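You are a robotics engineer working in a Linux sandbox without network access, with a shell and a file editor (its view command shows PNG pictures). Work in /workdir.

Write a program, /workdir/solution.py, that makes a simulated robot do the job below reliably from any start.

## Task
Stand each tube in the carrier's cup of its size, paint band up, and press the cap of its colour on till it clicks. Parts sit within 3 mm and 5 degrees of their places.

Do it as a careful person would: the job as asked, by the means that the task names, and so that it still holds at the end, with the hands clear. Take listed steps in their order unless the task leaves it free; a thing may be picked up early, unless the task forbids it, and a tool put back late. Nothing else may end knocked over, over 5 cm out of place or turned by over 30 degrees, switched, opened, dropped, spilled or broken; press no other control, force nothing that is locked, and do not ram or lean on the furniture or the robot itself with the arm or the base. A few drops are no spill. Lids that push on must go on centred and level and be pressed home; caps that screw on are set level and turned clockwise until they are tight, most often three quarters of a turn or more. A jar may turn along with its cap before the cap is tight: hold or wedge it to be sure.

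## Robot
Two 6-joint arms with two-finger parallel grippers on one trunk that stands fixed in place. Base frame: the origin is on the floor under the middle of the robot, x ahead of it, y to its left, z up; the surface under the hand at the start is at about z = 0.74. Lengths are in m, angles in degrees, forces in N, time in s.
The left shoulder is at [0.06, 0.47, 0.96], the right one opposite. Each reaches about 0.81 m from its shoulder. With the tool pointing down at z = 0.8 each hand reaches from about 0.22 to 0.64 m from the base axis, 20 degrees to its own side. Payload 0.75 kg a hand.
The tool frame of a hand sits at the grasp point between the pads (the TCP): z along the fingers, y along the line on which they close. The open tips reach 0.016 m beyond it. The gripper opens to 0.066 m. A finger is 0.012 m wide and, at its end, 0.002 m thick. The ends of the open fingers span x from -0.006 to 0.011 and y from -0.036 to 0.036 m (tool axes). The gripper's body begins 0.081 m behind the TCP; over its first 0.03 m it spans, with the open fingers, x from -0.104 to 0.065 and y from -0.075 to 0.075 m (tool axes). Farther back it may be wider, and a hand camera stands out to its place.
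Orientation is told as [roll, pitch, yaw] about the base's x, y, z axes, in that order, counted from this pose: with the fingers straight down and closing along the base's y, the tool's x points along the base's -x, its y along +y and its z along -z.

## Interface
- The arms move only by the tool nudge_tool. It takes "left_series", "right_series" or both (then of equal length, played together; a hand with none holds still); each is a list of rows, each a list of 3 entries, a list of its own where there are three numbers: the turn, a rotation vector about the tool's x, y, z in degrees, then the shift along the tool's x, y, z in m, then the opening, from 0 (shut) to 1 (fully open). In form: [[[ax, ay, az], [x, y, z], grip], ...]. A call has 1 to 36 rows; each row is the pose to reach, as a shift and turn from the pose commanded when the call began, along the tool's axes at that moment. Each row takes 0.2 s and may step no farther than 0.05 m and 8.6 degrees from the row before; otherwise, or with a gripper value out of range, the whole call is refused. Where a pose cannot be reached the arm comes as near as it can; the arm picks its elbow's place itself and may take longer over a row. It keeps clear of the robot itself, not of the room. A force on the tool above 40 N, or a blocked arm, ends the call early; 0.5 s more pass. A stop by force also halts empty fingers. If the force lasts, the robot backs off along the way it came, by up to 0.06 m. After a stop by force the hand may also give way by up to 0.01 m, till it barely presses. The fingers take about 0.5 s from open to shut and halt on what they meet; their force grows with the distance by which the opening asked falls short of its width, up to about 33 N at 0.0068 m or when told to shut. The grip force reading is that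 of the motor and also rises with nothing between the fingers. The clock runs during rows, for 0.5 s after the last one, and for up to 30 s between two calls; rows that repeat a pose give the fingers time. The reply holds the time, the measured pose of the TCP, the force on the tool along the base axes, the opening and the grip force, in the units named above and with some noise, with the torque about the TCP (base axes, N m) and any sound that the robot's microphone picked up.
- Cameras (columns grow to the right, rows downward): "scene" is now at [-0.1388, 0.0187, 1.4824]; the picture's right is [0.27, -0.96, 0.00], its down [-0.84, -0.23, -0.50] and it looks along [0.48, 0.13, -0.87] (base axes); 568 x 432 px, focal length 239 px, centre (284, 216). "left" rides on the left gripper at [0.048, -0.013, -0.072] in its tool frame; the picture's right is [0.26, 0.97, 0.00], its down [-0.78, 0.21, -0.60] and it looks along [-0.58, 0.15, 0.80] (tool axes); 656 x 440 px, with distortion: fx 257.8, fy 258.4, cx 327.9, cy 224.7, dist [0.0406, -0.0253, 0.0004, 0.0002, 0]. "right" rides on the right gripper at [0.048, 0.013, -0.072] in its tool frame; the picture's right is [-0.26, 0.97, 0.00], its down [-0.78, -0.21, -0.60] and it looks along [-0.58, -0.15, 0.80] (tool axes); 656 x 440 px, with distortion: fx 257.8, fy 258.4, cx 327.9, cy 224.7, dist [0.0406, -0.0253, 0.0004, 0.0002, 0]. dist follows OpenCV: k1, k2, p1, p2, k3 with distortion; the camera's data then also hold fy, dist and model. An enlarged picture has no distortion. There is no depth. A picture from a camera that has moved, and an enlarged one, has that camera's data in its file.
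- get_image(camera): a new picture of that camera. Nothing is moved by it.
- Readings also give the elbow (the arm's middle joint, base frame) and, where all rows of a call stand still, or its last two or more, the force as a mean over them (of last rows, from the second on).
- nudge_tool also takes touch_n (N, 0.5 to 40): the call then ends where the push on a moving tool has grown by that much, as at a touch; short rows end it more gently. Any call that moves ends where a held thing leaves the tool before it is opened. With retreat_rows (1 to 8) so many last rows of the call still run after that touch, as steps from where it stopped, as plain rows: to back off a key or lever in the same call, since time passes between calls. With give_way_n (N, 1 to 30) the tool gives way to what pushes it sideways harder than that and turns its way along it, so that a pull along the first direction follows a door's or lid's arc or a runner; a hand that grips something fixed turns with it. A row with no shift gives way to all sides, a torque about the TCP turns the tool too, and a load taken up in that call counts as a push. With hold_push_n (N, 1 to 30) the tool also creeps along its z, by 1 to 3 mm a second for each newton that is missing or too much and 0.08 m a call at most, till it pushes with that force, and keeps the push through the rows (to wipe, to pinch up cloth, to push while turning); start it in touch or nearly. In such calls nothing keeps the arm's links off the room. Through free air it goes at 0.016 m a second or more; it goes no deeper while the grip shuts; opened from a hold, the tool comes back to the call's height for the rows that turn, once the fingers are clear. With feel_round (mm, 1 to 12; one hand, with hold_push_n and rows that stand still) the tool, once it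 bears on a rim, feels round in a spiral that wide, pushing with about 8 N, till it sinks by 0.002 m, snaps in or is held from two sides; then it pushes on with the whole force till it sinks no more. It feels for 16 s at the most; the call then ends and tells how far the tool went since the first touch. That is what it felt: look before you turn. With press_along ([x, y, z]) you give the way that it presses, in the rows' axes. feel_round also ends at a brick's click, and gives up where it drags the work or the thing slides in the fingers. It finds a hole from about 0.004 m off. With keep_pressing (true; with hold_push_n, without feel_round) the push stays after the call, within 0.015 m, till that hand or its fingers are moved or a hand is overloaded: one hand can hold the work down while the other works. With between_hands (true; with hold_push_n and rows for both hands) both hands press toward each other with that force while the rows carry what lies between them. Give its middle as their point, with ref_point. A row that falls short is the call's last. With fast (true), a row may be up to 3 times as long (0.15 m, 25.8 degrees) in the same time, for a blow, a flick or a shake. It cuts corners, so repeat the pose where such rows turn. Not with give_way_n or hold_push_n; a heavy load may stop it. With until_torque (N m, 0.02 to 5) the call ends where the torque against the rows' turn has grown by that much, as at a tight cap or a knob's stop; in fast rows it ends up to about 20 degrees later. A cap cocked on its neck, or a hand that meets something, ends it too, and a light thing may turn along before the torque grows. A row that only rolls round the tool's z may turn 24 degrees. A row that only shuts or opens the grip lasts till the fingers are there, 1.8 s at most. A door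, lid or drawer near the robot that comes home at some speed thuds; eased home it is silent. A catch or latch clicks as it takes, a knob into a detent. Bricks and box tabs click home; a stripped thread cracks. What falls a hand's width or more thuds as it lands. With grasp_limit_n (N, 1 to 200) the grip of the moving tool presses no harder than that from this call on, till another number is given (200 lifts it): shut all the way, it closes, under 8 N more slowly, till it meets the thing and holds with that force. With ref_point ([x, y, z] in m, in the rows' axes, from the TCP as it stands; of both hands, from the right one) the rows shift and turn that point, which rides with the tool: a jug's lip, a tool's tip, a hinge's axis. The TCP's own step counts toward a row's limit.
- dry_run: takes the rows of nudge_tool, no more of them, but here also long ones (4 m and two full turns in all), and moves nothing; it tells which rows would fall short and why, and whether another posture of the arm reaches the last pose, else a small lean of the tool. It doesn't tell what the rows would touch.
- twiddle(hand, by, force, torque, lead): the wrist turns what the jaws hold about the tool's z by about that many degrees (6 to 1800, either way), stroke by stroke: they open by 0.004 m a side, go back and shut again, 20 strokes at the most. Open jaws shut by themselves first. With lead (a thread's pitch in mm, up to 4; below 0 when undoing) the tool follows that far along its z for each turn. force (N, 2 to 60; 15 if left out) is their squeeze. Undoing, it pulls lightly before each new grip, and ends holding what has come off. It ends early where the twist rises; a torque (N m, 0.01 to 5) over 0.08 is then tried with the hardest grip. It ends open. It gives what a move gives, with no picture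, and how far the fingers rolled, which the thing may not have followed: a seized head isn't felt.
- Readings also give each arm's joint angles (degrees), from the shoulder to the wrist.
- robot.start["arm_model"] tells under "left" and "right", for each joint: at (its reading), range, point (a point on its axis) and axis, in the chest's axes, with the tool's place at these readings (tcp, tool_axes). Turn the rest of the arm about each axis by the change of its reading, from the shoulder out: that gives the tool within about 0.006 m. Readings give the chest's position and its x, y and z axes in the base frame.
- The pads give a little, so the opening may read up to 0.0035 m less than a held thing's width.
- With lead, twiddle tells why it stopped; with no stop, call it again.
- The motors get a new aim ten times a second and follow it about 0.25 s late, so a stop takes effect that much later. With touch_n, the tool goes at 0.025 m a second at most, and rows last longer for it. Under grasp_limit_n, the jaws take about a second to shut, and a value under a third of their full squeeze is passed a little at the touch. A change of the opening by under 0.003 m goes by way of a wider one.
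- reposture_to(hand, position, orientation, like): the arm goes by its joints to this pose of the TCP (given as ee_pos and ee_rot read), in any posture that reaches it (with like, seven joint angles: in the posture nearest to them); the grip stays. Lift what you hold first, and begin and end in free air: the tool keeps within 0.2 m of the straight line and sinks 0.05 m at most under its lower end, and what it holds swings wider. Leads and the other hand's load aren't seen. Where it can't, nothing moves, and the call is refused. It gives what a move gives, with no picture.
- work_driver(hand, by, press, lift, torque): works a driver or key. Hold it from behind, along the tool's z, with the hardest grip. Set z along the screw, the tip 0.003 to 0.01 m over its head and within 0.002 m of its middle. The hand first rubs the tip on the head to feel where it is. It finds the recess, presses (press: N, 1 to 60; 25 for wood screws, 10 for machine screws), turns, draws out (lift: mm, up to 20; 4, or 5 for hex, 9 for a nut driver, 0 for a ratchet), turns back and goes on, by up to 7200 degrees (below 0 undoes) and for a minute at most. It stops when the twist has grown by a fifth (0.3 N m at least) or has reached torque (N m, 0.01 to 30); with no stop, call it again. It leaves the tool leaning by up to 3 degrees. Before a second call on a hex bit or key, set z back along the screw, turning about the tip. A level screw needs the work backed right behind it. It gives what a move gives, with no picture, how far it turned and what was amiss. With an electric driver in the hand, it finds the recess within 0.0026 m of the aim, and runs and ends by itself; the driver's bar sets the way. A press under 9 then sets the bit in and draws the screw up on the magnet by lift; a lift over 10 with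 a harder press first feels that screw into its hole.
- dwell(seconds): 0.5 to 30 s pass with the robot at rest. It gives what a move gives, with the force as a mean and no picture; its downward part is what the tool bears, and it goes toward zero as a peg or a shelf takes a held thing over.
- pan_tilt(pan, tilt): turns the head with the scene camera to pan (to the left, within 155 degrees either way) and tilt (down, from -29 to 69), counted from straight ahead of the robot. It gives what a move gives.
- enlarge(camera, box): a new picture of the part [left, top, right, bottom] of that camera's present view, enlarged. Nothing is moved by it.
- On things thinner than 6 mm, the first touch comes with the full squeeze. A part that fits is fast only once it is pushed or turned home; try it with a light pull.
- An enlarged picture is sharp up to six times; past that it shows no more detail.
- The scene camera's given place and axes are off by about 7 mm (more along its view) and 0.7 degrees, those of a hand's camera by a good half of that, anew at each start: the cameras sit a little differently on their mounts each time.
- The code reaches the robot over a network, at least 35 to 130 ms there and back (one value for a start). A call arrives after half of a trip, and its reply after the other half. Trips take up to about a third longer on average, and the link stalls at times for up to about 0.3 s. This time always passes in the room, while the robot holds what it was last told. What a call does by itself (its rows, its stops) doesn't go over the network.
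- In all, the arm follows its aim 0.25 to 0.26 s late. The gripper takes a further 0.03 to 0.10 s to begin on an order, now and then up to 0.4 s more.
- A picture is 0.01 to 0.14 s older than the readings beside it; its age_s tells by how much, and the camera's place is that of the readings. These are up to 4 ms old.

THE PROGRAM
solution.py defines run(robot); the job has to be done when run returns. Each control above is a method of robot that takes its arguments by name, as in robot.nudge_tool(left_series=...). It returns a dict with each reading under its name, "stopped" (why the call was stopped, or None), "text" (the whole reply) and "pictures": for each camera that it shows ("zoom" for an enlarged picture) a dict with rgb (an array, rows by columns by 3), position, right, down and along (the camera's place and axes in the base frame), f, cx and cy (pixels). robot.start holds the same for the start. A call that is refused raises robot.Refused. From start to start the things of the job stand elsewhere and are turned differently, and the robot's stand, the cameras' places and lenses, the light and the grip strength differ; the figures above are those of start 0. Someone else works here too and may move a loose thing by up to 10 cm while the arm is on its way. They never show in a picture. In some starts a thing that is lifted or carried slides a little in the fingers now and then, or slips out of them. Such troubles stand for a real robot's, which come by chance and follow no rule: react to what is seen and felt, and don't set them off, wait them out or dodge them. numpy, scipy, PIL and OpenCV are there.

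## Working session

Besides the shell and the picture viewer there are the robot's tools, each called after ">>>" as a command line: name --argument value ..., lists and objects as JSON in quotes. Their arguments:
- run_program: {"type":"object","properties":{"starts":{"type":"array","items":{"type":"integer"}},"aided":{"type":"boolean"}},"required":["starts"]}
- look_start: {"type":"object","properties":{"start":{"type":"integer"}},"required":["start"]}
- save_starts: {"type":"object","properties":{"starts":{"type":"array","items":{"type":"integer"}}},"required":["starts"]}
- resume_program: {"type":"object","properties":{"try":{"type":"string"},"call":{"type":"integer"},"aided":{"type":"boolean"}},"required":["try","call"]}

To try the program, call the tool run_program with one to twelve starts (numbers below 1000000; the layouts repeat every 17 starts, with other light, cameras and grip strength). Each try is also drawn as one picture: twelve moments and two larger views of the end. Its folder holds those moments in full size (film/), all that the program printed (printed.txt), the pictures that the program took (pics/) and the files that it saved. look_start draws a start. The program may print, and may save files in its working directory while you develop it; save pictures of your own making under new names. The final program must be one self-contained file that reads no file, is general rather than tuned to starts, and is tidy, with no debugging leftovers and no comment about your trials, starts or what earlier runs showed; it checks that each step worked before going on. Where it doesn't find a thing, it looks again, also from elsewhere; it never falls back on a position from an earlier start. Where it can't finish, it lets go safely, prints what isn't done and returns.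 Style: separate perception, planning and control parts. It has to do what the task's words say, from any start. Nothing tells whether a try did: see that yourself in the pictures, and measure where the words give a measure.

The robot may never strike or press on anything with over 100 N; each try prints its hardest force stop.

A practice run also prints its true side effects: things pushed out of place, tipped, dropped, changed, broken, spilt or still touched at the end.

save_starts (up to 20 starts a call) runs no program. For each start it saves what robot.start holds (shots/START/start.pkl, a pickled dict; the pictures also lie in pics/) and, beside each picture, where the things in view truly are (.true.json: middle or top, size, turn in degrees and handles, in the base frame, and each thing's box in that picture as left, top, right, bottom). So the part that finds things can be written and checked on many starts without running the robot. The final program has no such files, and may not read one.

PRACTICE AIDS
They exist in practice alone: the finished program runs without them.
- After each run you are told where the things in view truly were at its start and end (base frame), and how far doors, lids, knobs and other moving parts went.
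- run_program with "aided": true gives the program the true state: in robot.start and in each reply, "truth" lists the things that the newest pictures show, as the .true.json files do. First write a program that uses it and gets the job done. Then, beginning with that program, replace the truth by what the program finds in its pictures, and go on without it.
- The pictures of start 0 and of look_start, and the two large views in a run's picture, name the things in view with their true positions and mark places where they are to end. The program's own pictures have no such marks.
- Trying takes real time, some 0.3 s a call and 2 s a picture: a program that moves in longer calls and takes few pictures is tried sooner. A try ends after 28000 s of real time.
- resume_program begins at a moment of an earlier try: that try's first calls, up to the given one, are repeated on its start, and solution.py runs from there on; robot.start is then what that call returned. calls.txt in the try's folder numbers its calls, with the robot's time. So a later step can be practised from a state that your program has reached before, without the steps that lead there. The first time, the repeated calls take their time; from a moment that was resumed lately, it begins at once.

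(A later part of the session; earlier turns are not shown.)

```bash
cd /workdir/runs/017_start11; grep -vE "^     [0-9]+ (left|right|scene) .* found n|  step " out.txt | cut -c1-150 | sed -n 18,150p; tail -5 out.txt | head -1; grep "^end" ../017_start10/out.txt; ls st | tr '\n' ' '; tail -1 calls.txt
```

```text
   left off [-0.14 -0.19  0.26  1.75 -1.86 -0.17] sd [0.14 0.43 0.45 0.15 0.15 0.45] flex [ 0.   -0.03  0.03  0.02  0.12  0.  ]
      mount [-1.6   1.06 10.75  0.4  -0.18 -0.11] sd [0.65 0.73 1.1  0.12 0.26 0.33]
   right off [-0.5  -0.26  0.11 -0.71  0.69 -2.13] sd [0.14 0.4  0.39 0.14 0.14 0.45] flex [0.   0.03 0.02 0.21 0.05 0.  ]
      mount [ 0.6  -0.42 -1.71  0.23 -0.38 -0.35] sd [0.69 0.57 0.88 0.12 0.25 0.32]
98 [63s cpu 9] note_rack
98 [66s cpu 11] loop
98 [66s cpu 11] advance yellow tube
98 [66s cpu 11] note no hand can take the yellow tube to its place
98 [66s cpu 11] recover
98 [66s cpu 11] back_off left
98 [66s cpu 11] back_off right
98 [66s cpu 11] survey
106 [70s cpu 12] advance yellow tube
106 [71s cpu 12] note no hand can take the yellow tube to its place
106 [71s cpu 12] recover
106 [71s cpu 12] back_off left
106 [71s cpu 12] back_off right
106 [71s cpu 12] survey
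114 [75s cpu 12] advance yellow tube
114 [75s cpu 12] note no hand can take the yellow tube to its place
114 [75s cpu 12] recover
114 [75s cpu 12] back_off left
114 [75s cpu 12] back_off right
114 [75s cpu 12] survey
122 [79s cpu 12] advance red tube
122 [80s cpu 13] pick red tube 
122 [80s cpu 13] grasp red tube  
140 [94s cpu 13] advance red tube
140 [94s cpu 13] hand_over left red tube 
147 [102s cpu 13] grasp red tube  
168 [122s cpu 14] advance red tube
168 [122s cpu 14] stand red tube 
168 [122s cpu 14] mate red tube 
168 [122s cpu 14] take_places red tube 
   => offset [ 1.64 -5.12 32.92] sd [0.19 0.47 0.37] lean 0.5 local [29.57  0.46 10.81] slant 72.5 F [-3.9, -1.7, 0.4] w 23.1
182 [135s cpu 14] hover right red tube 
   => offset [-1.29 -1.34 11.33] sd [0.16 0.39 0.32] lean 0.6 local [30.21  0.39 10.2 ] slant 72.7 F [-3.6, -2.1, 0.8] w 23.1
   => offset [0.6  0.15 3.7 ] sd [0.15 0.36 0.29] lean 0.3 local [30.11  0.46 10.32] slant 72.7 F [-5.2, -1.3, 0.5] w 23.1
195 [144s cpu 15] enter right red tube 
      poor 199 right carrier seen 0.04 share 0.43 surprise 3.8
     199 right carrier hidden n 23 share 0.43 sur 3.8 innov [-1.77 -0.11 -1.57] err [ 0.77 -8.33  0.34] tilt 0/0.1
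   => offset [-0.94  0.59 -7.15] sd [0.14 0.35 0.42] lean 0.2 local [30.61  0.38 10.04] slant 72.8 F [0.6, 0.2, 0.3] w 23.1
   => offset [ -0.11   0.07 -33.98] sd [0.14 0.27 0.26] lean 0.4 local [30.71  0.68  9.5 ] slant 73.0 F [-3.7, -2.2, 0.3] w 23.1
210 [154s cpu 15] let_go right red tube carrier  
213 [156s cpu 15] advance red cap
213 [156s cpu 16] pick red cap 
216 [158s cpu 16] grasp red cap  
242 [174s cpu 16] advance red cap
242 [174s cpu 16] press_on red cap 
242 [174s cpu 16] mate red cap 
242 [174s cpu 16] take_places red cap 
   => offset [ 0.87  1.06 35.9 ] sd [0.73 0.69 0.7 ] lean 2.4 local [ 2.97 -0.04 12.04] slant 35.7 F [7.8, 3.7, -0.7] w 29.8
256 [186s cpu 17] hover right red cap 
   => offset [-0.82 -0.59 10.06] sd [0.63 0.55 0.56] lean 0.4 local [ 3.6   0.16 11.64] slant 36.1 F [2.7, 0.2, 2.2] w 29.8
   => offset [ 0.11 -0.56  1.13] sd [0.59 0.5  0.53] lean 0.7 local [ 3.56  0.29 11.54] slant 36.5 F [2.6, 1.1, 2.0] w 29.8
271 [198s cpu 17] enter right red cap 
   => offset [-0.48 -0.07 -3.65] sd [0.66 0.52 0.54] lean 1.1 local [ 3.52  0.43 10.84] slant 37.1 F [8.5, 3.4, -1.6] w 29.8
   => offset [ -0.18   0.1  -14.74] sd [0.64 0.51 0.51] lean 0.3 local [ 3.63  0.54 10.81] slant 37.0 F [-6.7, -3.2, 0.0] w 29.8
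   ## heard 285 snap
286 [211s cpu 18] let_go right red cap red tube  
289 [213s cpu 18] advance blue tube
289 [213s cpu 18] pick blue tube 
293 [215s cpu 18] grasp blue tube  
310 [226s cpu 19] advance blue tube
310 [226s cpu 19] hand_over left blue tube 
318 [233s cpu 19] grasp blue tube  
339 [250s cpu 19] advance blue tube
339 [250s cpu 19] stand blue tube 
339 [250s cpu 19] mate blue tube 
339 [250s cpu 19] take_places blue tube 
   => offset [-3.48 -1.51 30.45] sd [0.19 0.5  0.34] lean 1.0 local [30.55  0.51 10.84] slant 72.2 F [0.3, -0.2, 0.2] w 28.3
358 [270s cpu 20] hover right blue tube 
      poor 362 right carrier seen 0.05 share 0.46 surprise 0.9
     362 right carrier hidden n 24 share 0.46 sur 0.9 innov [-0.51 -0.49 -0.7 ] err [ 1.45 -8.17  0.4 ] tilt 0/0.1
   => offset [-0.36 -0.34 13.48] sd [0.16 0.45 0.32] lean 0.3 local [30.5   0.52 10.76] slant 72.3 F [-3.0, -1.4, 0.0] w 28.3
   => offset [-0.05  0.01  4.37] sd [0.14 0.3  0.25] lean 0.1 local [30.3   0.51 11.05] slant 72.2 F [0.9, 0.0, 1.1] w 28.3
370 [282s cpu 21] enter right blue tube 
   => offset [ 0.12  0.8  -5.75] sd [0.14 0.28 0.29] lean 0.1 local [30.25  0.61 11.02] slant 72.2 F [-4.3, -3.3, -0.6] w 28.3
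      poor 383 right carrier seen 0.13 share 0.49 surprise 2.1
     383 right carrier hidden n 69 share 0.49 sur 2.1 innov [-0.93 -0.58 -1.64] err [ 1.33 -8.    0.42] tilt 0/0.1
   => offset [  0.27  -0.71 -34.6 ] sd [0.13 0.34 0.27] lean 0.4 local [30.4   0.6  10.61] slant 72.7 F [-3.6, -1.5, -0.3] w 28.3
385 [299s cpu 21] let_go right blue tube carrier  
388 [301s cpu 21] advance blue cap
388 [301s cpu 22] pick blue cap 
392 [305s cpu 22] grasp blue cap  
414 [322s cpu 22] advance blue cap
414 [322s cpu 22] press_on blue cap 
414 [322s cpu 22] mate blue cap 
414 [322s cpu 22] take_places blue cap 
      poor 430 right blue cap seen 0.72 share 0.53 surprise 2.3
      poor 430 right blue cap seen 0.62 share 0.13 surprise 2.9
     430 right blue cap missing WIDE n 46 share 0.13 sur 2.9 innov [ 10.3    5.36 -16.87] err [ 1.08 -8.59  1.09] tilt 1/0.1
      poor 431 left blue cap seen 0.46 share 0.47 surprise 1.0
      poor 431 left blue cap seen 0.53 share 0.51 surprise 1.2
     431 left blue cap missing WIDE n 39 share 0.51 sur 1.2 innov [ 0.38  0.53 -0.48] err [ 0.94 -8.17  0.89] tilt 1/0.1
432 [345s cpu 23] note the blue cap isn't where it was
432 [345s cpu 23] recover
432 [345s cpu 23] back_off left
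432 [345s cpu 23] back_off right
432 [345s cpu 23] survey
448 [362s cpu 24] advance blue cap
448 [362s cpu 24] press_on blue cap 
448 [362s cpu 24] mate blue cap 
448 [362s cpu 24] take_places blue cap 
      poor 459 right blue cap seen 0.73 share 0.51 surprise 1.8
      poor 459 right blue cap seen 0.72 share 0.53 surprise 0.7
     459 right blue cap missing WIDE n 53 share 0.53 sur 0.7 innov [ 0.85  0.77 -1.02] err [ 1.09 -7.82  0.54] tilt 1/0.4
      poor 460 left blue cap seen 0.38 share 0.50 surprise 0.8
461 [377s cpu 24] note the blue cap isn't where it was
461 [377s cpu 24] recover
461 [377s cpu 24] back_off left
461 [377s cpu 24] back_off right
461 [377s cpu 24] survey
477 [394s cpu 25] advance blue cap
477 [394s cpu 25] press_on blue cap 
477 [394s cpu 25] mate blue cap 
477 [394s cpu 25] take_places blue cap 
      poor 488 left blue cap seen 0.51 share 0.41 surprise 0.8
      poor 488 left blue cap seen 0.59 share 0.40 surprise 0.8
     488 left blue cap missing WIDE n 43 share 0.40 sur 0.8 innov [ 0.24  0.32 -5.35] err [ 1.1  -6.94  1.06] tilt 2/0.4
   => offset [-2.33  6.42 34.41] sd [0.27 0.75 0.72] lean 0.4 local [ 2.74  0.39 10.14] slant 28.3 F [-4.3, -1.5, 0.5] w 34.7
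489 [407s cpu 25] hover right blue cap 
   => offset [-0.01 -0.36 13.89] sd [0.19 0.25 0.23] lean 0.2 local [ 2.61  0.48 10.03] slant 28.0 F [-0.3, 0.0, 1.0] w 34.7
   => offset [-0.31 -0.48  2.5 ] sd [0.16 0.21 0.2 ] lean 1.1 local [ 2.49  0.48 10.06] slant 28.8 F [-6.1, -2.7, 0.1] w 34.7
504 [422s cpu 26] enter right blue cap 
   => offset [ 0.3   0.78 -2.94] sd [0.17 0.23 0.2 ] lean 0.2 local [ 2.52  0.41 10.04] slant 28.8 F [7.2, 3.0, -0.9] w 34.7
      poor 514 left blue cap seen 0.52 share 0.39 surprise 0.7
      poor 514 left blue cap seen 0.58 share 0.24 surprise 1.3
     514 left blue cap missing WIDE n 42 share 0.24 sur 1.3 innov [ 0.41  0.31 -6.71] err [ 1.54 -6.75  0.82] tilt 2/0.6
   => offset [ 0.2   0.53 30.16] sd [0.21 0.61 0.56] lean 0.6 local [ 2.49  0.59 10.22] slant 28.3 F [0.0, -1.3, -3.1] w 34.7
515 [433s cpu 26] hover right blue cap 
   => offset [-1.87 -2.32  8.87] sd [0.16 0.23 0.2 ] lean 1.1 local [ 2.62  0.62 10.02] slant 28.4 F [-1.7, -1.2, 0.2] w 34.7
   => offset [-1.01 -0.43  0.33] sd [0.16 0.2  0.18] lean 1.3 local [ 2.54  0.63 10.23] slant 29.3 F [-5.0, -0.6, -0.3] w 34.7
end 744 calls 628 s
end 173 calls 133 s
0098.pkl 0106.pkl 0114.pkl 0122.pkl 0140.pkl 0168.pkl 0213.pkl 0242.pkl 0289.pkl 0310.pkl 0339.pkl 0388.pkl 0414.pkl 0432.pkl 0448.pkl 0461.pkl 0477.pkl 0551.pkl 0575.pkl 0604.pkl 0652.pkl 0679.pkl 0725.pkl 0738.pkl 0744.pkl 744 647.8 s enlarge
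```

```bash
cd /workdir/dev; ls -la . src; wc -l src/*.py; cat build.py; cat ed.py; ls /workdir /workdir/runs
```

```text
.:
total 340
drwxr-xr-x 3 agent agent   4096 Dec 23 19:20 .
drwxr-xr-x 9 agent agent   4096 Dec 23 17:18 ..
-rw-r--r-- 1 agent agent    754 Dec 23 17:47 an7.py
-rw-r--r-- 1 agent agent    796 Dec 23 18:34 an_steps.py
-rw-r--r-- 1 agent agent    616 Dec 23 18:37 build.py
-rw-r--r-- 1 agent agent 105877 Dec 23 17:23 cal.pkl
-rw-r--r-- 1 agent agent  82917 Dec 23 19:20 core.py
-rw-r--r-- 1 agent agent   8546 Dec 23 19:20 dbg.py
-rw-r--r-- 1 agent agent      0 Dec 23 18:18 dbg2.py
-rw-r--r-- 1 agent agent   1139 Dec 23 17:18 e2.py
-rw-r--r-- 1 agent agent    954 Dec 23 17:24 e3.py
-rw-r--r-- 1 agent agent   2252 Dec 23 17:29 e4.py
-rw-r--r-- 1 agent agent   2567 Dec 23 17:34 e5.py
-rw-r--r-- 1 agent agent   1361 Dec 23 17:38 e6.py
-rw-r--r-- 1 agent agent    915 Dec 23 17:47 e7.py
-rw-r--r-- 1 agent agent   1526 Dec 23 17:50 e8.py
-rw-r--r-- 1 agent agent   1702 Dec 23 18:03 e9.py
-rw-r--r-- 1 agent agent    374 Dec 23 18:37 ed.py
-rw-r--r-- 1 agent agent   3623 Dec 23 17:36 exp_common.py
-rw-r--r-- 1 agent agent   5234 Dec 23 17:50 exp_fine.py
-rw-r--r-- 1 agent agent   2845 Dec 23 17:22 fit0.py
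-rw-r--r-- 1 agent agent   3221 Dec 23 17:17 kin.py
-rwxr-xr-x 1 agent agent    199 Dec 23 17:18 mk.sh
-rw-r--r-- 1 agent agent   1536 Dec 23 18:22 off.py
-rw-r--r-- 1 agent agent   1478 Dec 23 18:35 replay.py
drwxr-xr-x 2 agent agent   4096 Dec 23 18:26 src
-rw-r--r-- 1 agent agent   1468 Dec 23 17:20 t1.py
-rw-r--r-- 1 agent agent   2567 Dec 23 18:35 t10.py
-rw-r--r-- 1 agent agent    681 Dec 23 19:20 t11.py
-rw-r--r-- 1 agent agent   2260 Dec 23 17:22 t2.py
-rw-r--r-- 1 agent agent    660 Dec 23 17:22 t3.py
-rw-r--r-- 1 agent agent   1147 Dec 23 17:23 t4.py
-rw-r--r-- 1 agent agent   1315 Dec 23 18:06 t5.py
-rw-r--r-- 1 agent agent   1360 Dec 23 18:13 t6.py
-rw-r--r-- 1 agent agent   1717 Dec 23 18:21 t7.py
-rw-r--r-- 1 agent agent    582 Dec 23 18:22 t8.py
-rw-r--r-- 1 agent agent    997 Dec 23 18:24 t9.py
-rw-r--r-- 1 agent agent   2141 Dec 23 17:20 vis0.py

src:
total 108
drwxr-xr-x 2 agent agent  4096 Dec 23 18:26 .
drwxr-xr-x 3 agent agent  4096 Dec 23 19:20 ..
-rw-r--r-- 1 agent agent 17115 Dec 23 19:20 a_base.py
-rw-r--r-- 1 agent agent  7529 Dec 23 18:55 b_belief.py
-rw-r--r-- 1 agent agent  8367 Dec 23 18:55 c_vision.py
-rw-r--r-- 1 agent agent 11503 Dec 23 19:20 d_eyes.py
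-rw-r--r-- 1 agent agent 16647 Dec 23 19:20 e_plan.py
-rw-r--r-- 1 agent agent  6081 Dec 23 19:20 f_control.py
-rw-r--r-- 1 agent agent 10216 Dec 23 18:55 g_skills.py
-rw-r--r-- 1 agent agent  5459 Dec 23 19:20 h_job.py
  435 src/a_base.py
  172 src/b_belief.py
  169 src/c_vision.py
  245 src/d_eyes.py
  329 src/e_plan.py
  144 src/f_control.py
  244 src/g_skills.py
  130 src/h_job.py
 1868 total
import sys,glob,py_compile
src=''.join(open(f).read() for f in sorted(glob.glob('/workdir/dev/src/*.py')))
open('/workdir/dev/core.py','w').write(src)
if 'clean' not in sys.argv:
    d=open('/workdir/dev/dbg.py').read().replace('EXTRA',open('/workdir/dev/dbg2.py').read())
    src+="\nQUIET=('travel','park','home','steer','posture_for','bring','allow_slide','observe','holds','check_hold','shift','mate_of','offset','mouth_points','done','next_part','take_hold')\n"+d
    for f in sys.argv[1:]: src+=open(f).read()
open('/workdir/solution.py','w').write(src)
py_compile.compile('/workdir/solution.py',doraise=True)
def sub(p,*pairs):
    p='/workdir/dev/'+p
    s=open(p).read()
    for a,b in pairs:
        assert s.count(a)==1,(p,a,s.count(a))
        s=s.replace(a,b)
    open(p,'w').write(s)
def between(p,a,b,new):
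    p='/workdir/dev/'+p
    s=open(p).read(); assert s.count(a)==1,(a,s.count(a)); i=s.index(a); j=s.index(b,i) if b else len(s)
    open(p,'w').write(s[:i]+new+s[j:])
/workdir:
__pycache__
dev
mont.py
pics
runs
shots
show_truth.py
solution.py
start0
v

/workdir/runs:
002_start0
003_start0
003_start17
004_start1
005_start0
006_start0
007_start0
008_start0
009_start0
009_start5
010_start0
011_start0
012_start0
013_start0
014_start0
015_start0
016_start10
016_start11
017_start10
017_start11
```

```bash
cd /workdir/dev; cat src/a_base.py src/b_belief.py
```

```text
"""Stand four banded tubes in the carrier's cups and press their caps on.

Perception keeps one estimate of the parts, the cameras and the arms' own
errors, and corrects it by fitting the parts' outlines to the pictures.
Planning picks hands, grips, postures and paths on that estimate.  Control
moves the soft arms in small, corrected steps.  The job ties them together,
checks every step and starts afresh from a new look when one fails.

Lengths are in metres and angles in radians; poses are 4 x 4 matrices.
"""
import functools
import itertools
from collections import Counter, namedtuple

import cv2
import numpy as np
from scipy.spatial.transform import Rotation

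SIDES = ("left", "right")
OTHER = {"left": "right", "right": "left"}
TABLE = 0.74
FULL_OPENING = 0.066
DEG = np.pi / 180
UP = np.array([0.0, 0.0, 1.0])
FINGERS_DOWN = np.diag([-1.0, 1.0, -1.0])


class Setback(Exception):
    """A step did not work out; the job looks again and plans anew."""


# --------------------------------------------------------------------------
# Geometry
# --------------------------------------------------------------------------

def length(vectors):
    return np.sqrt(np.sum(np.square(vectors), axis=-1))


def unit(vectors):
    return vectors / np.maximum(length(vectors), 1e-12)[..., None]


def rotation(*vector):
    return cv2.Rodrigues(np.array(vector, float))[0]


def pose_of(position=(0, 0, 0), axes=None):
    pose = np.eye(4)
    pose[:3, 3] = position
    if axes is not None:
        pose[:3, :3] = axes
    return pose


def inverse(pose):
    return pose_of(-pose[:3, 3] @ pose[:3, :3], pose[:3, :3].T)


def carry(pose, points):
    return np.asarray(points) @ pose[:3, :3].T + pose[:3, 3]


def shifted(pose, shift):
    return pose_of(pose[:3, 3] + shift, pose[:3, :3])


def spun(pose, angle):
    """The pose turned about its own z."""
    return pose @ pose_of(axes=rotation(0, 0, angle))


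def from_twist(twist):
    return pose_of(twist[:3], rotation(*twist[3:]))


def to_twist(pose):
    turn = Rotation.from_matrix(pose[:3, :3]).as_rotvec()
    return np.r_[pose[:3, 3], turn]


def adjoint(pose):
    """Takes a twist from the pose's frame to its parent's."""
    matrix = np.zeros((6, 6))
    matrix[:3, :3] = matrix[3:, 3:] = pose[:3, :3]
    matrix[:3, 3:] = np.cross(pose[:3, 3], pose[:3, :3].T).T
    return matrix


def righted(pose, axis=UP):
    """The pose turned the shortest way until its z lies along the axis."""
    normal = np.cross(pose[:3, 2], axis)
    angle = np.arctan2(length(normal), pose[:3, 2] @ axis)
    about = unit(normal) if length(normal) > 1e-9 else pose[:3, 0]
    return pose_of(pose[:3, 3], rotation(*about * angle) @ pose[:3, :3])


def turned_like(pose, like):
    """The pose turned about its z to match another as nearly as it can."""
    return righted(pose_of(pose[:3, 3], like[:3, :3]), pose[:3, 2])


def lean_of(pose):
    return np.arccos(np.clip(pose[2, 2], -1, 1))


def lying(position, heading):
    """A pose whose z lies level along the heading and whose x points down."""
    return pose_of(position, rotation(0, 0, heading) @ rotation(0, np.pi / 2, 0))


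def tool_axes(heading, lean):
    """The fingers lean from straight down toward the heading."""
    return rotation(0, 0, heading) @ rotation(0, -lean, 0) @ FINGERS_DOWN


def rod(start, end, start_radius, end_radius):
    """A chain of balls, as rows of x, y, z and radius."""
    start, end = np.r_[start, start_radius], np.r_[end, end_radius]
    count = length((end - start)[:3]) / ((start_radius + end_radius) / 2)
    return np.linspace(start, end, int(count) + 2)


def carry_balls(pose, balls):
    return np.c_[carry(pose, balls[:, :3]), balls[:, 3]]


def ball_gap(balls, others):
    apart = length(balls[:, None, :3] - others[None, :, :3])
    return np.min(apart - balls[:, 3:] - others[:, 3])


def balls_hide(balls, eye, points, beyond=False):
    """Which sight lines run into a ball (also behind the point, if asked)."""
    centres = balls[:, :3] - eye
    outside = length(centres) > balls[:, 3] + 0.01
    centres, radii = centres[outside], balls[outside, 3]
    along = unit(points - eye) @ centres.T
    limit = np.inf if beyond else length(points - eye)[:, None]
    miss = np.sum(centres ** 2, axis=1) - along ** 2
    return np.any((miss < radii ** 2) & (along > 0) & (along < limit), axis=1)


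class Cylinders:
    """Solid cylinders, given as rows of centre, axis, half length, radius."""

    def __init__(self, rows):
        rows = np.reshape(rows, (-1, 8))
        self.centres, self.axes = rows[:, :3], rows[:, 3:6]
        self.halves, self.radii = rows[:, 6], rows[:, 7]

    def gap(self, balls):
        offsets = balls[:, None, :3] - self.centres
        along = np.sum(offsets * self.axes, axis=-1)
        across = np.sqrt(np.abs(np.sum(offsets ** 2, axis=-1) - along ** 2))
        outside = np.hypot(np.maximum(np.abs(along) - self.halves, 0),
                           np.maximum(across - self.radii, 0))
        return np.min(outside - balls[:, 3:], initial=1.0)

    def hide(self, eye, points, grow, beyond=False):
        """Which sight lines run into a cylinder grown by so much."""
        rays, start = points - eye, eye - self.centres
        ray_z = rays @ self.axes.T + 1e-12
        start_z = np.sum(start * self.axes, axis=1)
        a = np.sum(rays ** 2, axis=1)[:, None] - ray_z ** 2 + 1e-12
        b = rays @ start.T - ray_z * start_z
        c = np.sum(start ** 2, axis=1) - start_z ** 2 - (self.radii + grow) ** 2
        root = np.sqrt(np.maximum(b * b - a * c, 0))
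        ends = [(sign * (self.halves + grow) - start_z) / ray_z for sign in (1, -1)]
        enter = np.maximum(np.maximum((-b - root) / a, np.minimum(*ends)), 0)
        leave = np.minimum((-b + root) / a, np.maximum(*ends))
        return np.any(enter < (leave if beyond else np.minimum(leave, 1)), axis=1)


# --------------------------------------------------------------------------
# Models of the parts and of the arms
# --------------------------------------------------------------------------

# How the logarithm of red, green and blue rises on entering a surface.  Bare
# steel mirrors its surroundings, so that any change counts as its edge.
TINTS = {
    "yellow": (0.5, 0.5, -1.0),
    "red": (1.0, -0.75, -0.25),
    "blue": (-0.75, -0.25, 1.0),
    "green": (-1.0, 1.0, 0.0),
    "black": (-0.33, -0.33, -0.33),
    "grey": (-1.0, 0.0, 1.0),
    "steel": (0.0, 0.0, 0.0),
}
TUBE_RADII = {"yellow": 0.010, "red": 0.0125, "blue": 0.015, "green": 0.0175}
EDGE_STEP = 0.002


def edge_rows(points, tangents, outwards, tint):
    """An outline is rows of a point, its tangent, the way out and the tint."""
    return np.hstack(np.broadcast_arrays(points, tangents, outwards, TINTS[tint]))


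def straight_edge(start, end, outward, tint, step=EDGE_STEP):
    start, end = np.array(start), np.array(end)
    count = max(int(length(end - start) / step), 1)
    points = start + np.outer((np.arange(count) + 0.5) / count, end - start)
    return edge_rows(points, unit(end - start), outward, tint)


def round_edge(height, radius, middle, half_angle, tint, outward=None):
    count = max(int(2 * half_angle * radius / EDGE_STEP), 3)
    angles = middle + np.linspace(-half_angle, half_angle, count + 2)[1:-1]
    radial = np.c_[np.cos(angles), np.sin(angles), np.zeros(count)]
    return edge_rows(radius * radial + height * UP, np.cross(UP, radial),
                     radial if outward is None else outward, tint)


def facing(eye, radius):
    """Middle and half angle of the side of a cylinder that the eye sees."""
    ratio = min(radius / max(length(eye[:2]), 1e-9), 0.99)
    return np.arctan2(eye[1], eye[0]), np.arccos(ratio)


def flanks(eye, radius, low, high, tint):
    middle, half_angle = facing(eye, radius)
    edges = []
    for angle in (middle - half_angle, middle + half_angle):
        radial = np.array([np.cos(angle), np.sin(angle), 0])
        edges.append(straight_edge(radius * radial + low * UP,
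                                   radius * radial + high * UP, radial, tint))
    return edges


def end_edge(eye, radius, height, way, tint):
    """The outline at the end of a cylinder that faces up (way 1) or down."""
    middle, half_angle = facing(eye, radius)
    if (eye[2] - height) * way > 0:
        return round_edge(height, radius, middle + np.pi, np.pi - half_angle, tint)
    return round_edge(height, radius, middle, half_angle, tint, way * UP)


def silhouette(eye, radius, low, high, tint):
    return flanks(eye, radius, low, high, tint) + [
        end_edge(eye, radius, low, -1, tint), end_edge(eye, radius, high, 1, tint)]


class RoundPart:
    """A tube or a cap; its frame is at its middle, with z toward its top."""

    def __init__(self, name, colour, radius, mass):
        self.name, self.colour, self.radius, self.mass = name, colour, radius, mass

    def cylinders(self, pose):
        return [np.r_[pose[:3, 3], pose[:3, 2], self.half, self.radius]]

    def balls(self):
        end = max(self.half - self.radius / 2, 0) * UP
        return rod(-end, end, 1.1 * self.radius, 1.1 * self.radius)


class Tube(RoundPart):
    half = 0.065
    band = (0.0195, 0.037)
    depth = 0.037
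    wall = 0.0021

    def __init__(self, colour):
        radius = TUBE_RADII[colour]
        super().__init__(colour + " tube", colour, radius, 12 * radius)

    def outline(self, eye):
        low, high = self.band
        middle, half_angle = facing(eye, self.radius)
        edges = flanks(eye, self.radius, -self.half, low, "steel")
        edges += flanks(eye, self.radius, low, high, self.colour)
        edges += flanks(eye, self.radius, high, self.half, "steel")
        for way, height in ((-1, low), (1, high)):
            edges.append(round_edge(height, self.radius, middle, half_angle,
                                    self.colour, way * UP))
            edges.append(end_edge(eye, self.radius, way * self.half, way, "steel"))
            if way * eye[2] - self.half > 0.3 * length(eye[:2]):
                edges.append(round_edge(way * self.half, self.radius - self.wall, 0, np.pi, "black"))
        return np.vstack(edges)


class Cap(RoundPart):
    half = 0.0103
    depth = 0.0175
    bevel = 0.0005

    def __init__(self, colour):
        super().__init__(colour + " cap", colour, TUBE_RADII[colour] + 0.003, 0.01)

    def outline(self, eye):
        end = self.half - self.bevel
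        return np.vstack(silhouette(eye, self.radius, -end, end, self.colour))


class Carrier:
    """Its frame lies on the table under the row of cups, x along the row."""

    name = "carrier"
    cups = {"yellow": -0.1055, "red": -0.040, "blue": 0.0303, "green": 0.1057}
    wall, floor, rim = 0.0063, 0.008, 0.045
    corners = np.array([[-0.1445, -0.0468, 0.0075], [0.1445, -0.0468, 0.0075],
                        [0.1445, 0.0351, 0.0075], [-0.1445, 0.0351, 0.0075]])

    def cup(self, colour, height):
        return pose_of((self.cups[colour], 0, height))

    def cylinders(self, pose):
        half = (self.rim - self.floor) / 2
        return [np.r_[carry(pose, (x, 0, self.floor + half)), pose[:3, 2], half,
                      TUBE_RADII[colour] + self.wall] for colour, x in self.cups.items()]

    def outline(self, eye):
        edges = []
        for colour, x in self.cups.items():
            cup = np.vstack(silhouette(eye - (x, 0, 0), TUBE_RADII[colour] + self.wall,
                                       self.floor, self.rim, "black"))
            cup[:, 0] += x
            edges.append(cup)
        for start, end in zip(self.corners, np.roll(self.corners, -1, axis=0)):
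            outward = np.cross(unit(end - start), UP)
            drop = start[2] * UP * (outward @ (eye - start) > 0)
            edges.append(straight_edge(start - drop, end - drop, outward, "grey", 0.006))
        return np.vstack(edges)


PAD_X = 0.0025
FINGER = np.vstack(
    [rod((PAD_X + spread * 0.002, 0.002, 0.013), (0.005 + spread * 0.019, 0.012, -0.05),
         0.003, 0.011) for spread in (-1, 0, 1)]
    + [rod((x, 0.012, -0.06), (x, 0.012, -0.07), 0.013, 0.013) for x in (-0.008, 0.014)])
PALM = np.vstack([
    rod((0, -0.062, -0.093), (0, 0.062, -0.093), 0.022, 0.022),
    rod((0, 0, -0.115), (0, 0, -0.2), 0.03, 0.036),
    rod((-0.03, 0, -0.116), (-0.06, 0, -0.116), 0.018, 0.018),
    rod((-0.07, 0, -0.113), (-0.088, 0, -0.106), 0.026, 0.026)])


class Chain:
    """Kinematics and shape of one arm, from the robot's own model of it."""

    def __init__(self, side, start):
        model = start["arm_model"][side]
        points = np.array(model["point"])
        self.sign = 1 if side == "left" else -1
        self.shoulder = points[1] + start["chest position"]
        upper = points[3] - points[1]
        self.upper, self.fore = length(upper), length(points[5] - points[3])
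        self.hand = length(model["tcp"] - points[5])
        self.crank = np.arccos(upper[2] / self.upper) - model["at"][1] * DEG
        self.low, self.high = np.delete(model["range"], 2, axis=0).T * DEG
        tool = read_pose(start, side)
        self.camera = inverse(tool) @ picture_pose(start["pictures"][side])
        housing = self.camera[:3, 3] - 0.013 * self.camera[:3, 2]
        stalk = rod(housing, housing * (0.5, 1, 1), 0.013, 0.008)
        self.body = np.vstack([PALM, stalk])

    def links(self, q):
        """The tool's pose, and each joint's axis and a point on it."""
        base = rotation(0, 0, -self.sign * q[0])
        rise = q[1] + self.crank
        elbow = self.shoulder + self.upper * base @ (np.sin(rise), 0, np.cos(rise))
        fore = base @ rotation(0, q[1] + q[2], 0)
        wrist = elbow + self.fore * fore[:, 2]
        hand = fore @ rotation(0, 0, -self.sign * q[3]) @ rotation(0, q[4], 0)
        tool = pose_of(wrist + self.hand * hand[:, 2],
                       hand @ rotation(0, 0, -self.sign * q[5]))
        axes = np.array([-self.sign * UP, base[:, 1], base[:, 1], -self.sign * fore[:, 2],
                         hand[:, 1], -self.sign * hand[:, 2]])
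        return tool, axes, np.array([self.shoulder] * 2 + [elbow] + [wrist] * 3)

    def pose(self, q):
        return self.links(q)[0]

    def jacobian(self, q):
        """Twists about the base's origin, one column for each joint."""
        _, axes, points = self.links(q)
        return np.hstack([np.cross(points, axes), axes]).T

    def torques(self, q, load):
        """The pull of gravity on each joint, in N m."""
        tool, axes, points = self.links(q)
        shoulder, elbow, wrist, tip = points[1], points[2], points[3], tool[:3, 3]
        weights = ((2, 0.8, (shoulder + 2 * elbow) / 3), (3, 0.75, (elbow + wrist) / 2),
                   (6, 0.75, (wrist + tip) / 2), (6, load, tip))
        torques = np.zeros(6)
        for joints, mass, centre in weights:
            levers = np.sum(np.cross(UP, centre - points) * axes, axis=1)
            torques[:joints] += 9.81 * mass * levers[:joints]
        return torques

    def postures(self, pose):
        """The joint angles that give the pose, whatever the joints' ranges."""
        wrist = pose[:3, 3] - self.hand * pose[:3, 2] - self.shoulder
        reach = length(wrist)
        if not 0.1 < reach < self.upper + self.fore:
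            return []
        upper, fore = self.upper, self.fore
        swing = np.arctan2(wrist[1], wrist[0])
        lift = (np.arccos(wrist[2] / reach) - self.crank
                - np.arccos((upper ** 2 + reach ** 2 - fore ** 2) / (2 * upper * reach)))
        bend = self.crank + np.arccos((reach ** 2 - upper ** 2 - fore ** 2) / (2 * upper * fore))
        rest = (rotation(0, 0, swing) @ rotation(0, lift + bend, 0)).T @ pose[:3, :3]
        return [np.array([-self.sign * swing, lift, bend,
                          -self.sign * np.arctan2(way * rest[1, 2], way * rest[0, 2]),
                          way * np.arccos(np.clip(rest[2, 2], -1, 1)),
                          -self.sign * np.arctan2(way * rest[2, 1], -way * rest[2, 0])])
                for way in (1, -1)]

    def margin(self, q):
        return min(np.min(q - self.low), np.min(self.high - q))

    def balls(self, q, opening):
        """The fingers, and the rest of the hand and the arm, as balls."""
        tool, _, points = self.links(q)
        shoulder, elbow, wrist = points[1:4]
        finger = FINGER + (0, opening / 2, 0, 0)
        fingers = carry_balls(tool, np.vstack([finger, finger * (1, -1, 1, 1)]))
        forearm = unit(elbow - wrist)
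        return fingers, np.vstack([
            carry_balls(tool, self.body),
            rod(wrist + 0.03 * forearm, wrist + 0.09 * forearm, 0.042, 0.05),
            rod(wrist + 0.13 * forearm, elbow, 0.033, 0.04),
            rod(elbow, shoulder, 0.05, 0.06)])


def read_pose(reply, side):
    turn = Rotation.from_euler("xyz", reply[side + "_ee_rot"], degrees=True)
    return pose_of(reply[side + "_ee_pos"], turn.as_matrix() @ FINGERS_DOWN)


def picture_pose(picture):
    axes = np.array([picture["right"], picture["down"], picture["along"]]).T
    return pose_of(picture["position"], Rotation.from_matrix(axes).as_matrix())


# --------------------------------------------------------------------------
# Perception: the estimate
# --------------------------------------------------------------------------

def spreads(x, y, z, about_x, about_y, about_z):
    """A covariance of a pose from its spreads in millimetres and degrees."""
    return np.diag(np.r_[np.array([x, y, z]) / 1000,
                         np.array([about_x, about_y, about_z]) * DEG] ** 2)


def in_frame(covariance, axes):
    """A covariance along the parent's axes, told along a child's axes."""
    change = adjoint(pose_of(axes=axes.T))
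    return change @ covariance @ change.T


Sighting = namedtuple("Sighting", "pose weights residual seen share surprise")


class Belief:
    """A Kalman filter over the parts, the cameras' mounts and the arms.

    Parts and cameras hang in a tree, on the table (None), on a hand or on
    another part.  A joint differs from its reading by a fixed offset, by a
    flex under gravity and by a slack that changes as the arm moves.
    """

    OFFSET = np.array([0.7, 0.8, 0.8, 1.5, 1.5, 2.5]) * DEG
    FLEX = np.array([0.0, 0.1, 0.15, 0.5, 0.5, 0.0]) * DEG
    SLACK = np.array([0.06, 0.08, 0.08, 0.2, 0.2, 0.2]) * DEG
    SLACK_TRAVEL = 40 * DEG
    FIT_ERROR = spreads(0.1, 0.1, 0.1, 0.1, 0.1, 0.1)
    SCALE_ERROR = 0.004

    def __init__(self, chains, parts):
        self.chains = chains
        self.joints = {side: np.zeros(6) for side in SIDES}
        self.openings = {side: FULL_OPENING for side in SIDES}
        self.errors = {side: np.zeros((3, 6)) for side in SIDES}
        self.parent, self.local, self.block, self.mounts = {}, {}, {}, {}
        self.parts, self.fixtures = parts, []
        cameras = [("camera", name) for name in SIDES + ("scene",)]
        size = 0
        for node in list(SIDES) + cameras + parts:
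            self.block[node] = slice(size, size + (18 if node in SIDES else 6))
            size = self.block[node].stop
        self.covariance = np.zeros((size, size))
        for side in SIDES:
            self.restart(side, np.diag(np.r_[self.OFFSET, self.FLEX, self.SLACK] ** 2))
            self.put(("camera", side), side, np.eye(4), spreads(4, 4, 4, 0.4, 0.4, 0.4))
        self.put(("camera", "scene"), None, np.eye(4), spreads(5, 5, 9, 0.6, 0.6, 0.6))

    def restart(self, node, covariance):
        block = self.block[node]
        self.covariance[block, :] = self.covariance[:, block] = 0
        self.covariance[block, block] = covariance

    def put(self, node, parent, local, covariance):
        self.parent[node], self.local[node] = parent, local
        self.restart(node, covariance)

    def hang(self, part, parent, pose, covariance):
        """Hang a part on a parent; the covariance is along the parent's axes."""
        local = inverse(self.pose(parent)) @ pose
        self.put(part, parent, local, in_frame(covariance, local[:3, :3]))

    def doubt(self, part, covariance):
        """Widen a part's covariance, along its parent's axes."""
        block = self.block[part]
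        self.covariance[block, block] += in_frame(covariance, self.local[part][:3, :3])

    def forget(self, part):
        self.parent.pop(part, None)

    def knows(self, part):
        return part in self.parent and (
            self.parent[part] not in self.parts or self.knows(self.parent[part]))

    def held_by(self, side):
        return next((part for part in self.parts if self.parent.get(part) == side), None)

    def take_reading(self, side, q, opening):
        keep = np.exp(-length(q - self.joints[side]) / self.SLACK_TRAVEL)
        slack = slice(self.block[side].stop - 6, self.block[side].stop)
        self.errors[side][2] *= keep
        self.covariance[slack, :] *= keep
        self.covariance[:, slack] *= keep
        self.covariance[slack, slack] += np.diag((1 - keep ** 2) * self.SLACK ** 2)
        self.joints[side], self.openings[side] = q, opening

    def take_mount(self, camera, told):
        """Follow the place that a camera's latest picture tells for it."""
        node = ("camera", camera)
        if camera in SIDES:
            told = inverse(self.chains[camera].pose(self.joints[camera])) @ told
        before = self.mounts.get(camera, np.eye(4))
        self.local[node] = told @ inverse(before) @ self.local[node]
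        self.mounts[camera] = told

    def torques(self, side, q):
        held = self.held_by(side)
        return self.chains[side].torques(q, held.mass if held else 0)

    def joint_error(self, side, q):
        offset, flex, slack = self.errors[side]
        return offset + flex * self.torques(side, q) + slack

    def true_joints(self, side):
        return self.joints[side] + self.joint_error(side, self.joints[side])

    def pose(self, node):
        if node is None:
            return np.eye(4)
        if node in SIDES:
            return self.chains[node].pose(self.true_joints(node))
        return self.pose(self.parent[node]) @ self.local[node]

    def jacobian(self, node):
        """How the state moves a node, as a twist about the base's origin."""
        if node is None or node in SIDES:
            jacobian = np.zeros((6, len(self.covariance)))
            if node:
                joints = self.chains[node].jacobian(self.true_joints(node))
                flex = joints * self.torques(node, self.joints[node])
                jacobian[:, self.block[node]] = np.hstack([joints, flex, joints])
            return jacobian
        jacobian = self.jacobian(self.parent[node])
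        jacobian[:, self.block[node]] = adjoint(self.pose(node))
        return jacobian

    def relative(self, part, viewer):
        """A part's pose in a viewer's frame, and its Jacobian in its own."""
        pose = self.pose(part)
        jacobian = adjoint(inverse(pose)) @ (self.jacobian(part) - self.jacobian(viewer))
        return inverse(self.pose(viewer)) @ pose, jacobian

    def expect(self, part, viewer):
        pose, jacobian = self.relative(part, viewer)
        return pose, jacobian @ self.covariance @ jacobian.T

    def fuse(self, part, viewer, sighting):
        weights, total = sighting.weights, np.zeros(len(self.covariance))
        depth = weights[:, :3] @ inverse(sighting.pose)[:3, 3] * self.SCALE_ERROR
        noise = np.eye(6) + weights @ self.FIT_ERROR @ weights.T + np.outer(depth, depth)
        for _ in range(3):
            pose, jacobian = self.relative(part, viewer)
            rows = weights @ jacobian
            miss = sighting.residual - weights @ to_twist(inverse(sighting.pose) @ pose)
            spread = rows @ self.covariance
            gain = np.linalg.solve(spread @ rows.T + noise, spread).T
            step = gain @ (miss + rows @ total) - total
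            total += step
            for side in SIDES:
                self.errors[side] += step[self.block[side]].reshape(3, 6)
            for node in self.parent:
                self.local[node] = self.local[node] @ from_twist(step[self.block[node]])
        covariance = self.covariance - gain @ spread
        self.covariance = (covariance + covariance.T) / 2

    def layout(self):
        """The pose of every part whose place is known."""
        return {part: self.pose(part) for part in self.parts if self.knows(part)}

    def arm_balls(self, side):
        return np.vstack(self.chains[side].balls(self.true_joints(side), self.openings[side]))


def solids(layout, extra=()):
    rows = [row for part, pose in layout.items() for row in part.cylinders(pose)]
    return Cylinders(rows + list(extra))
```

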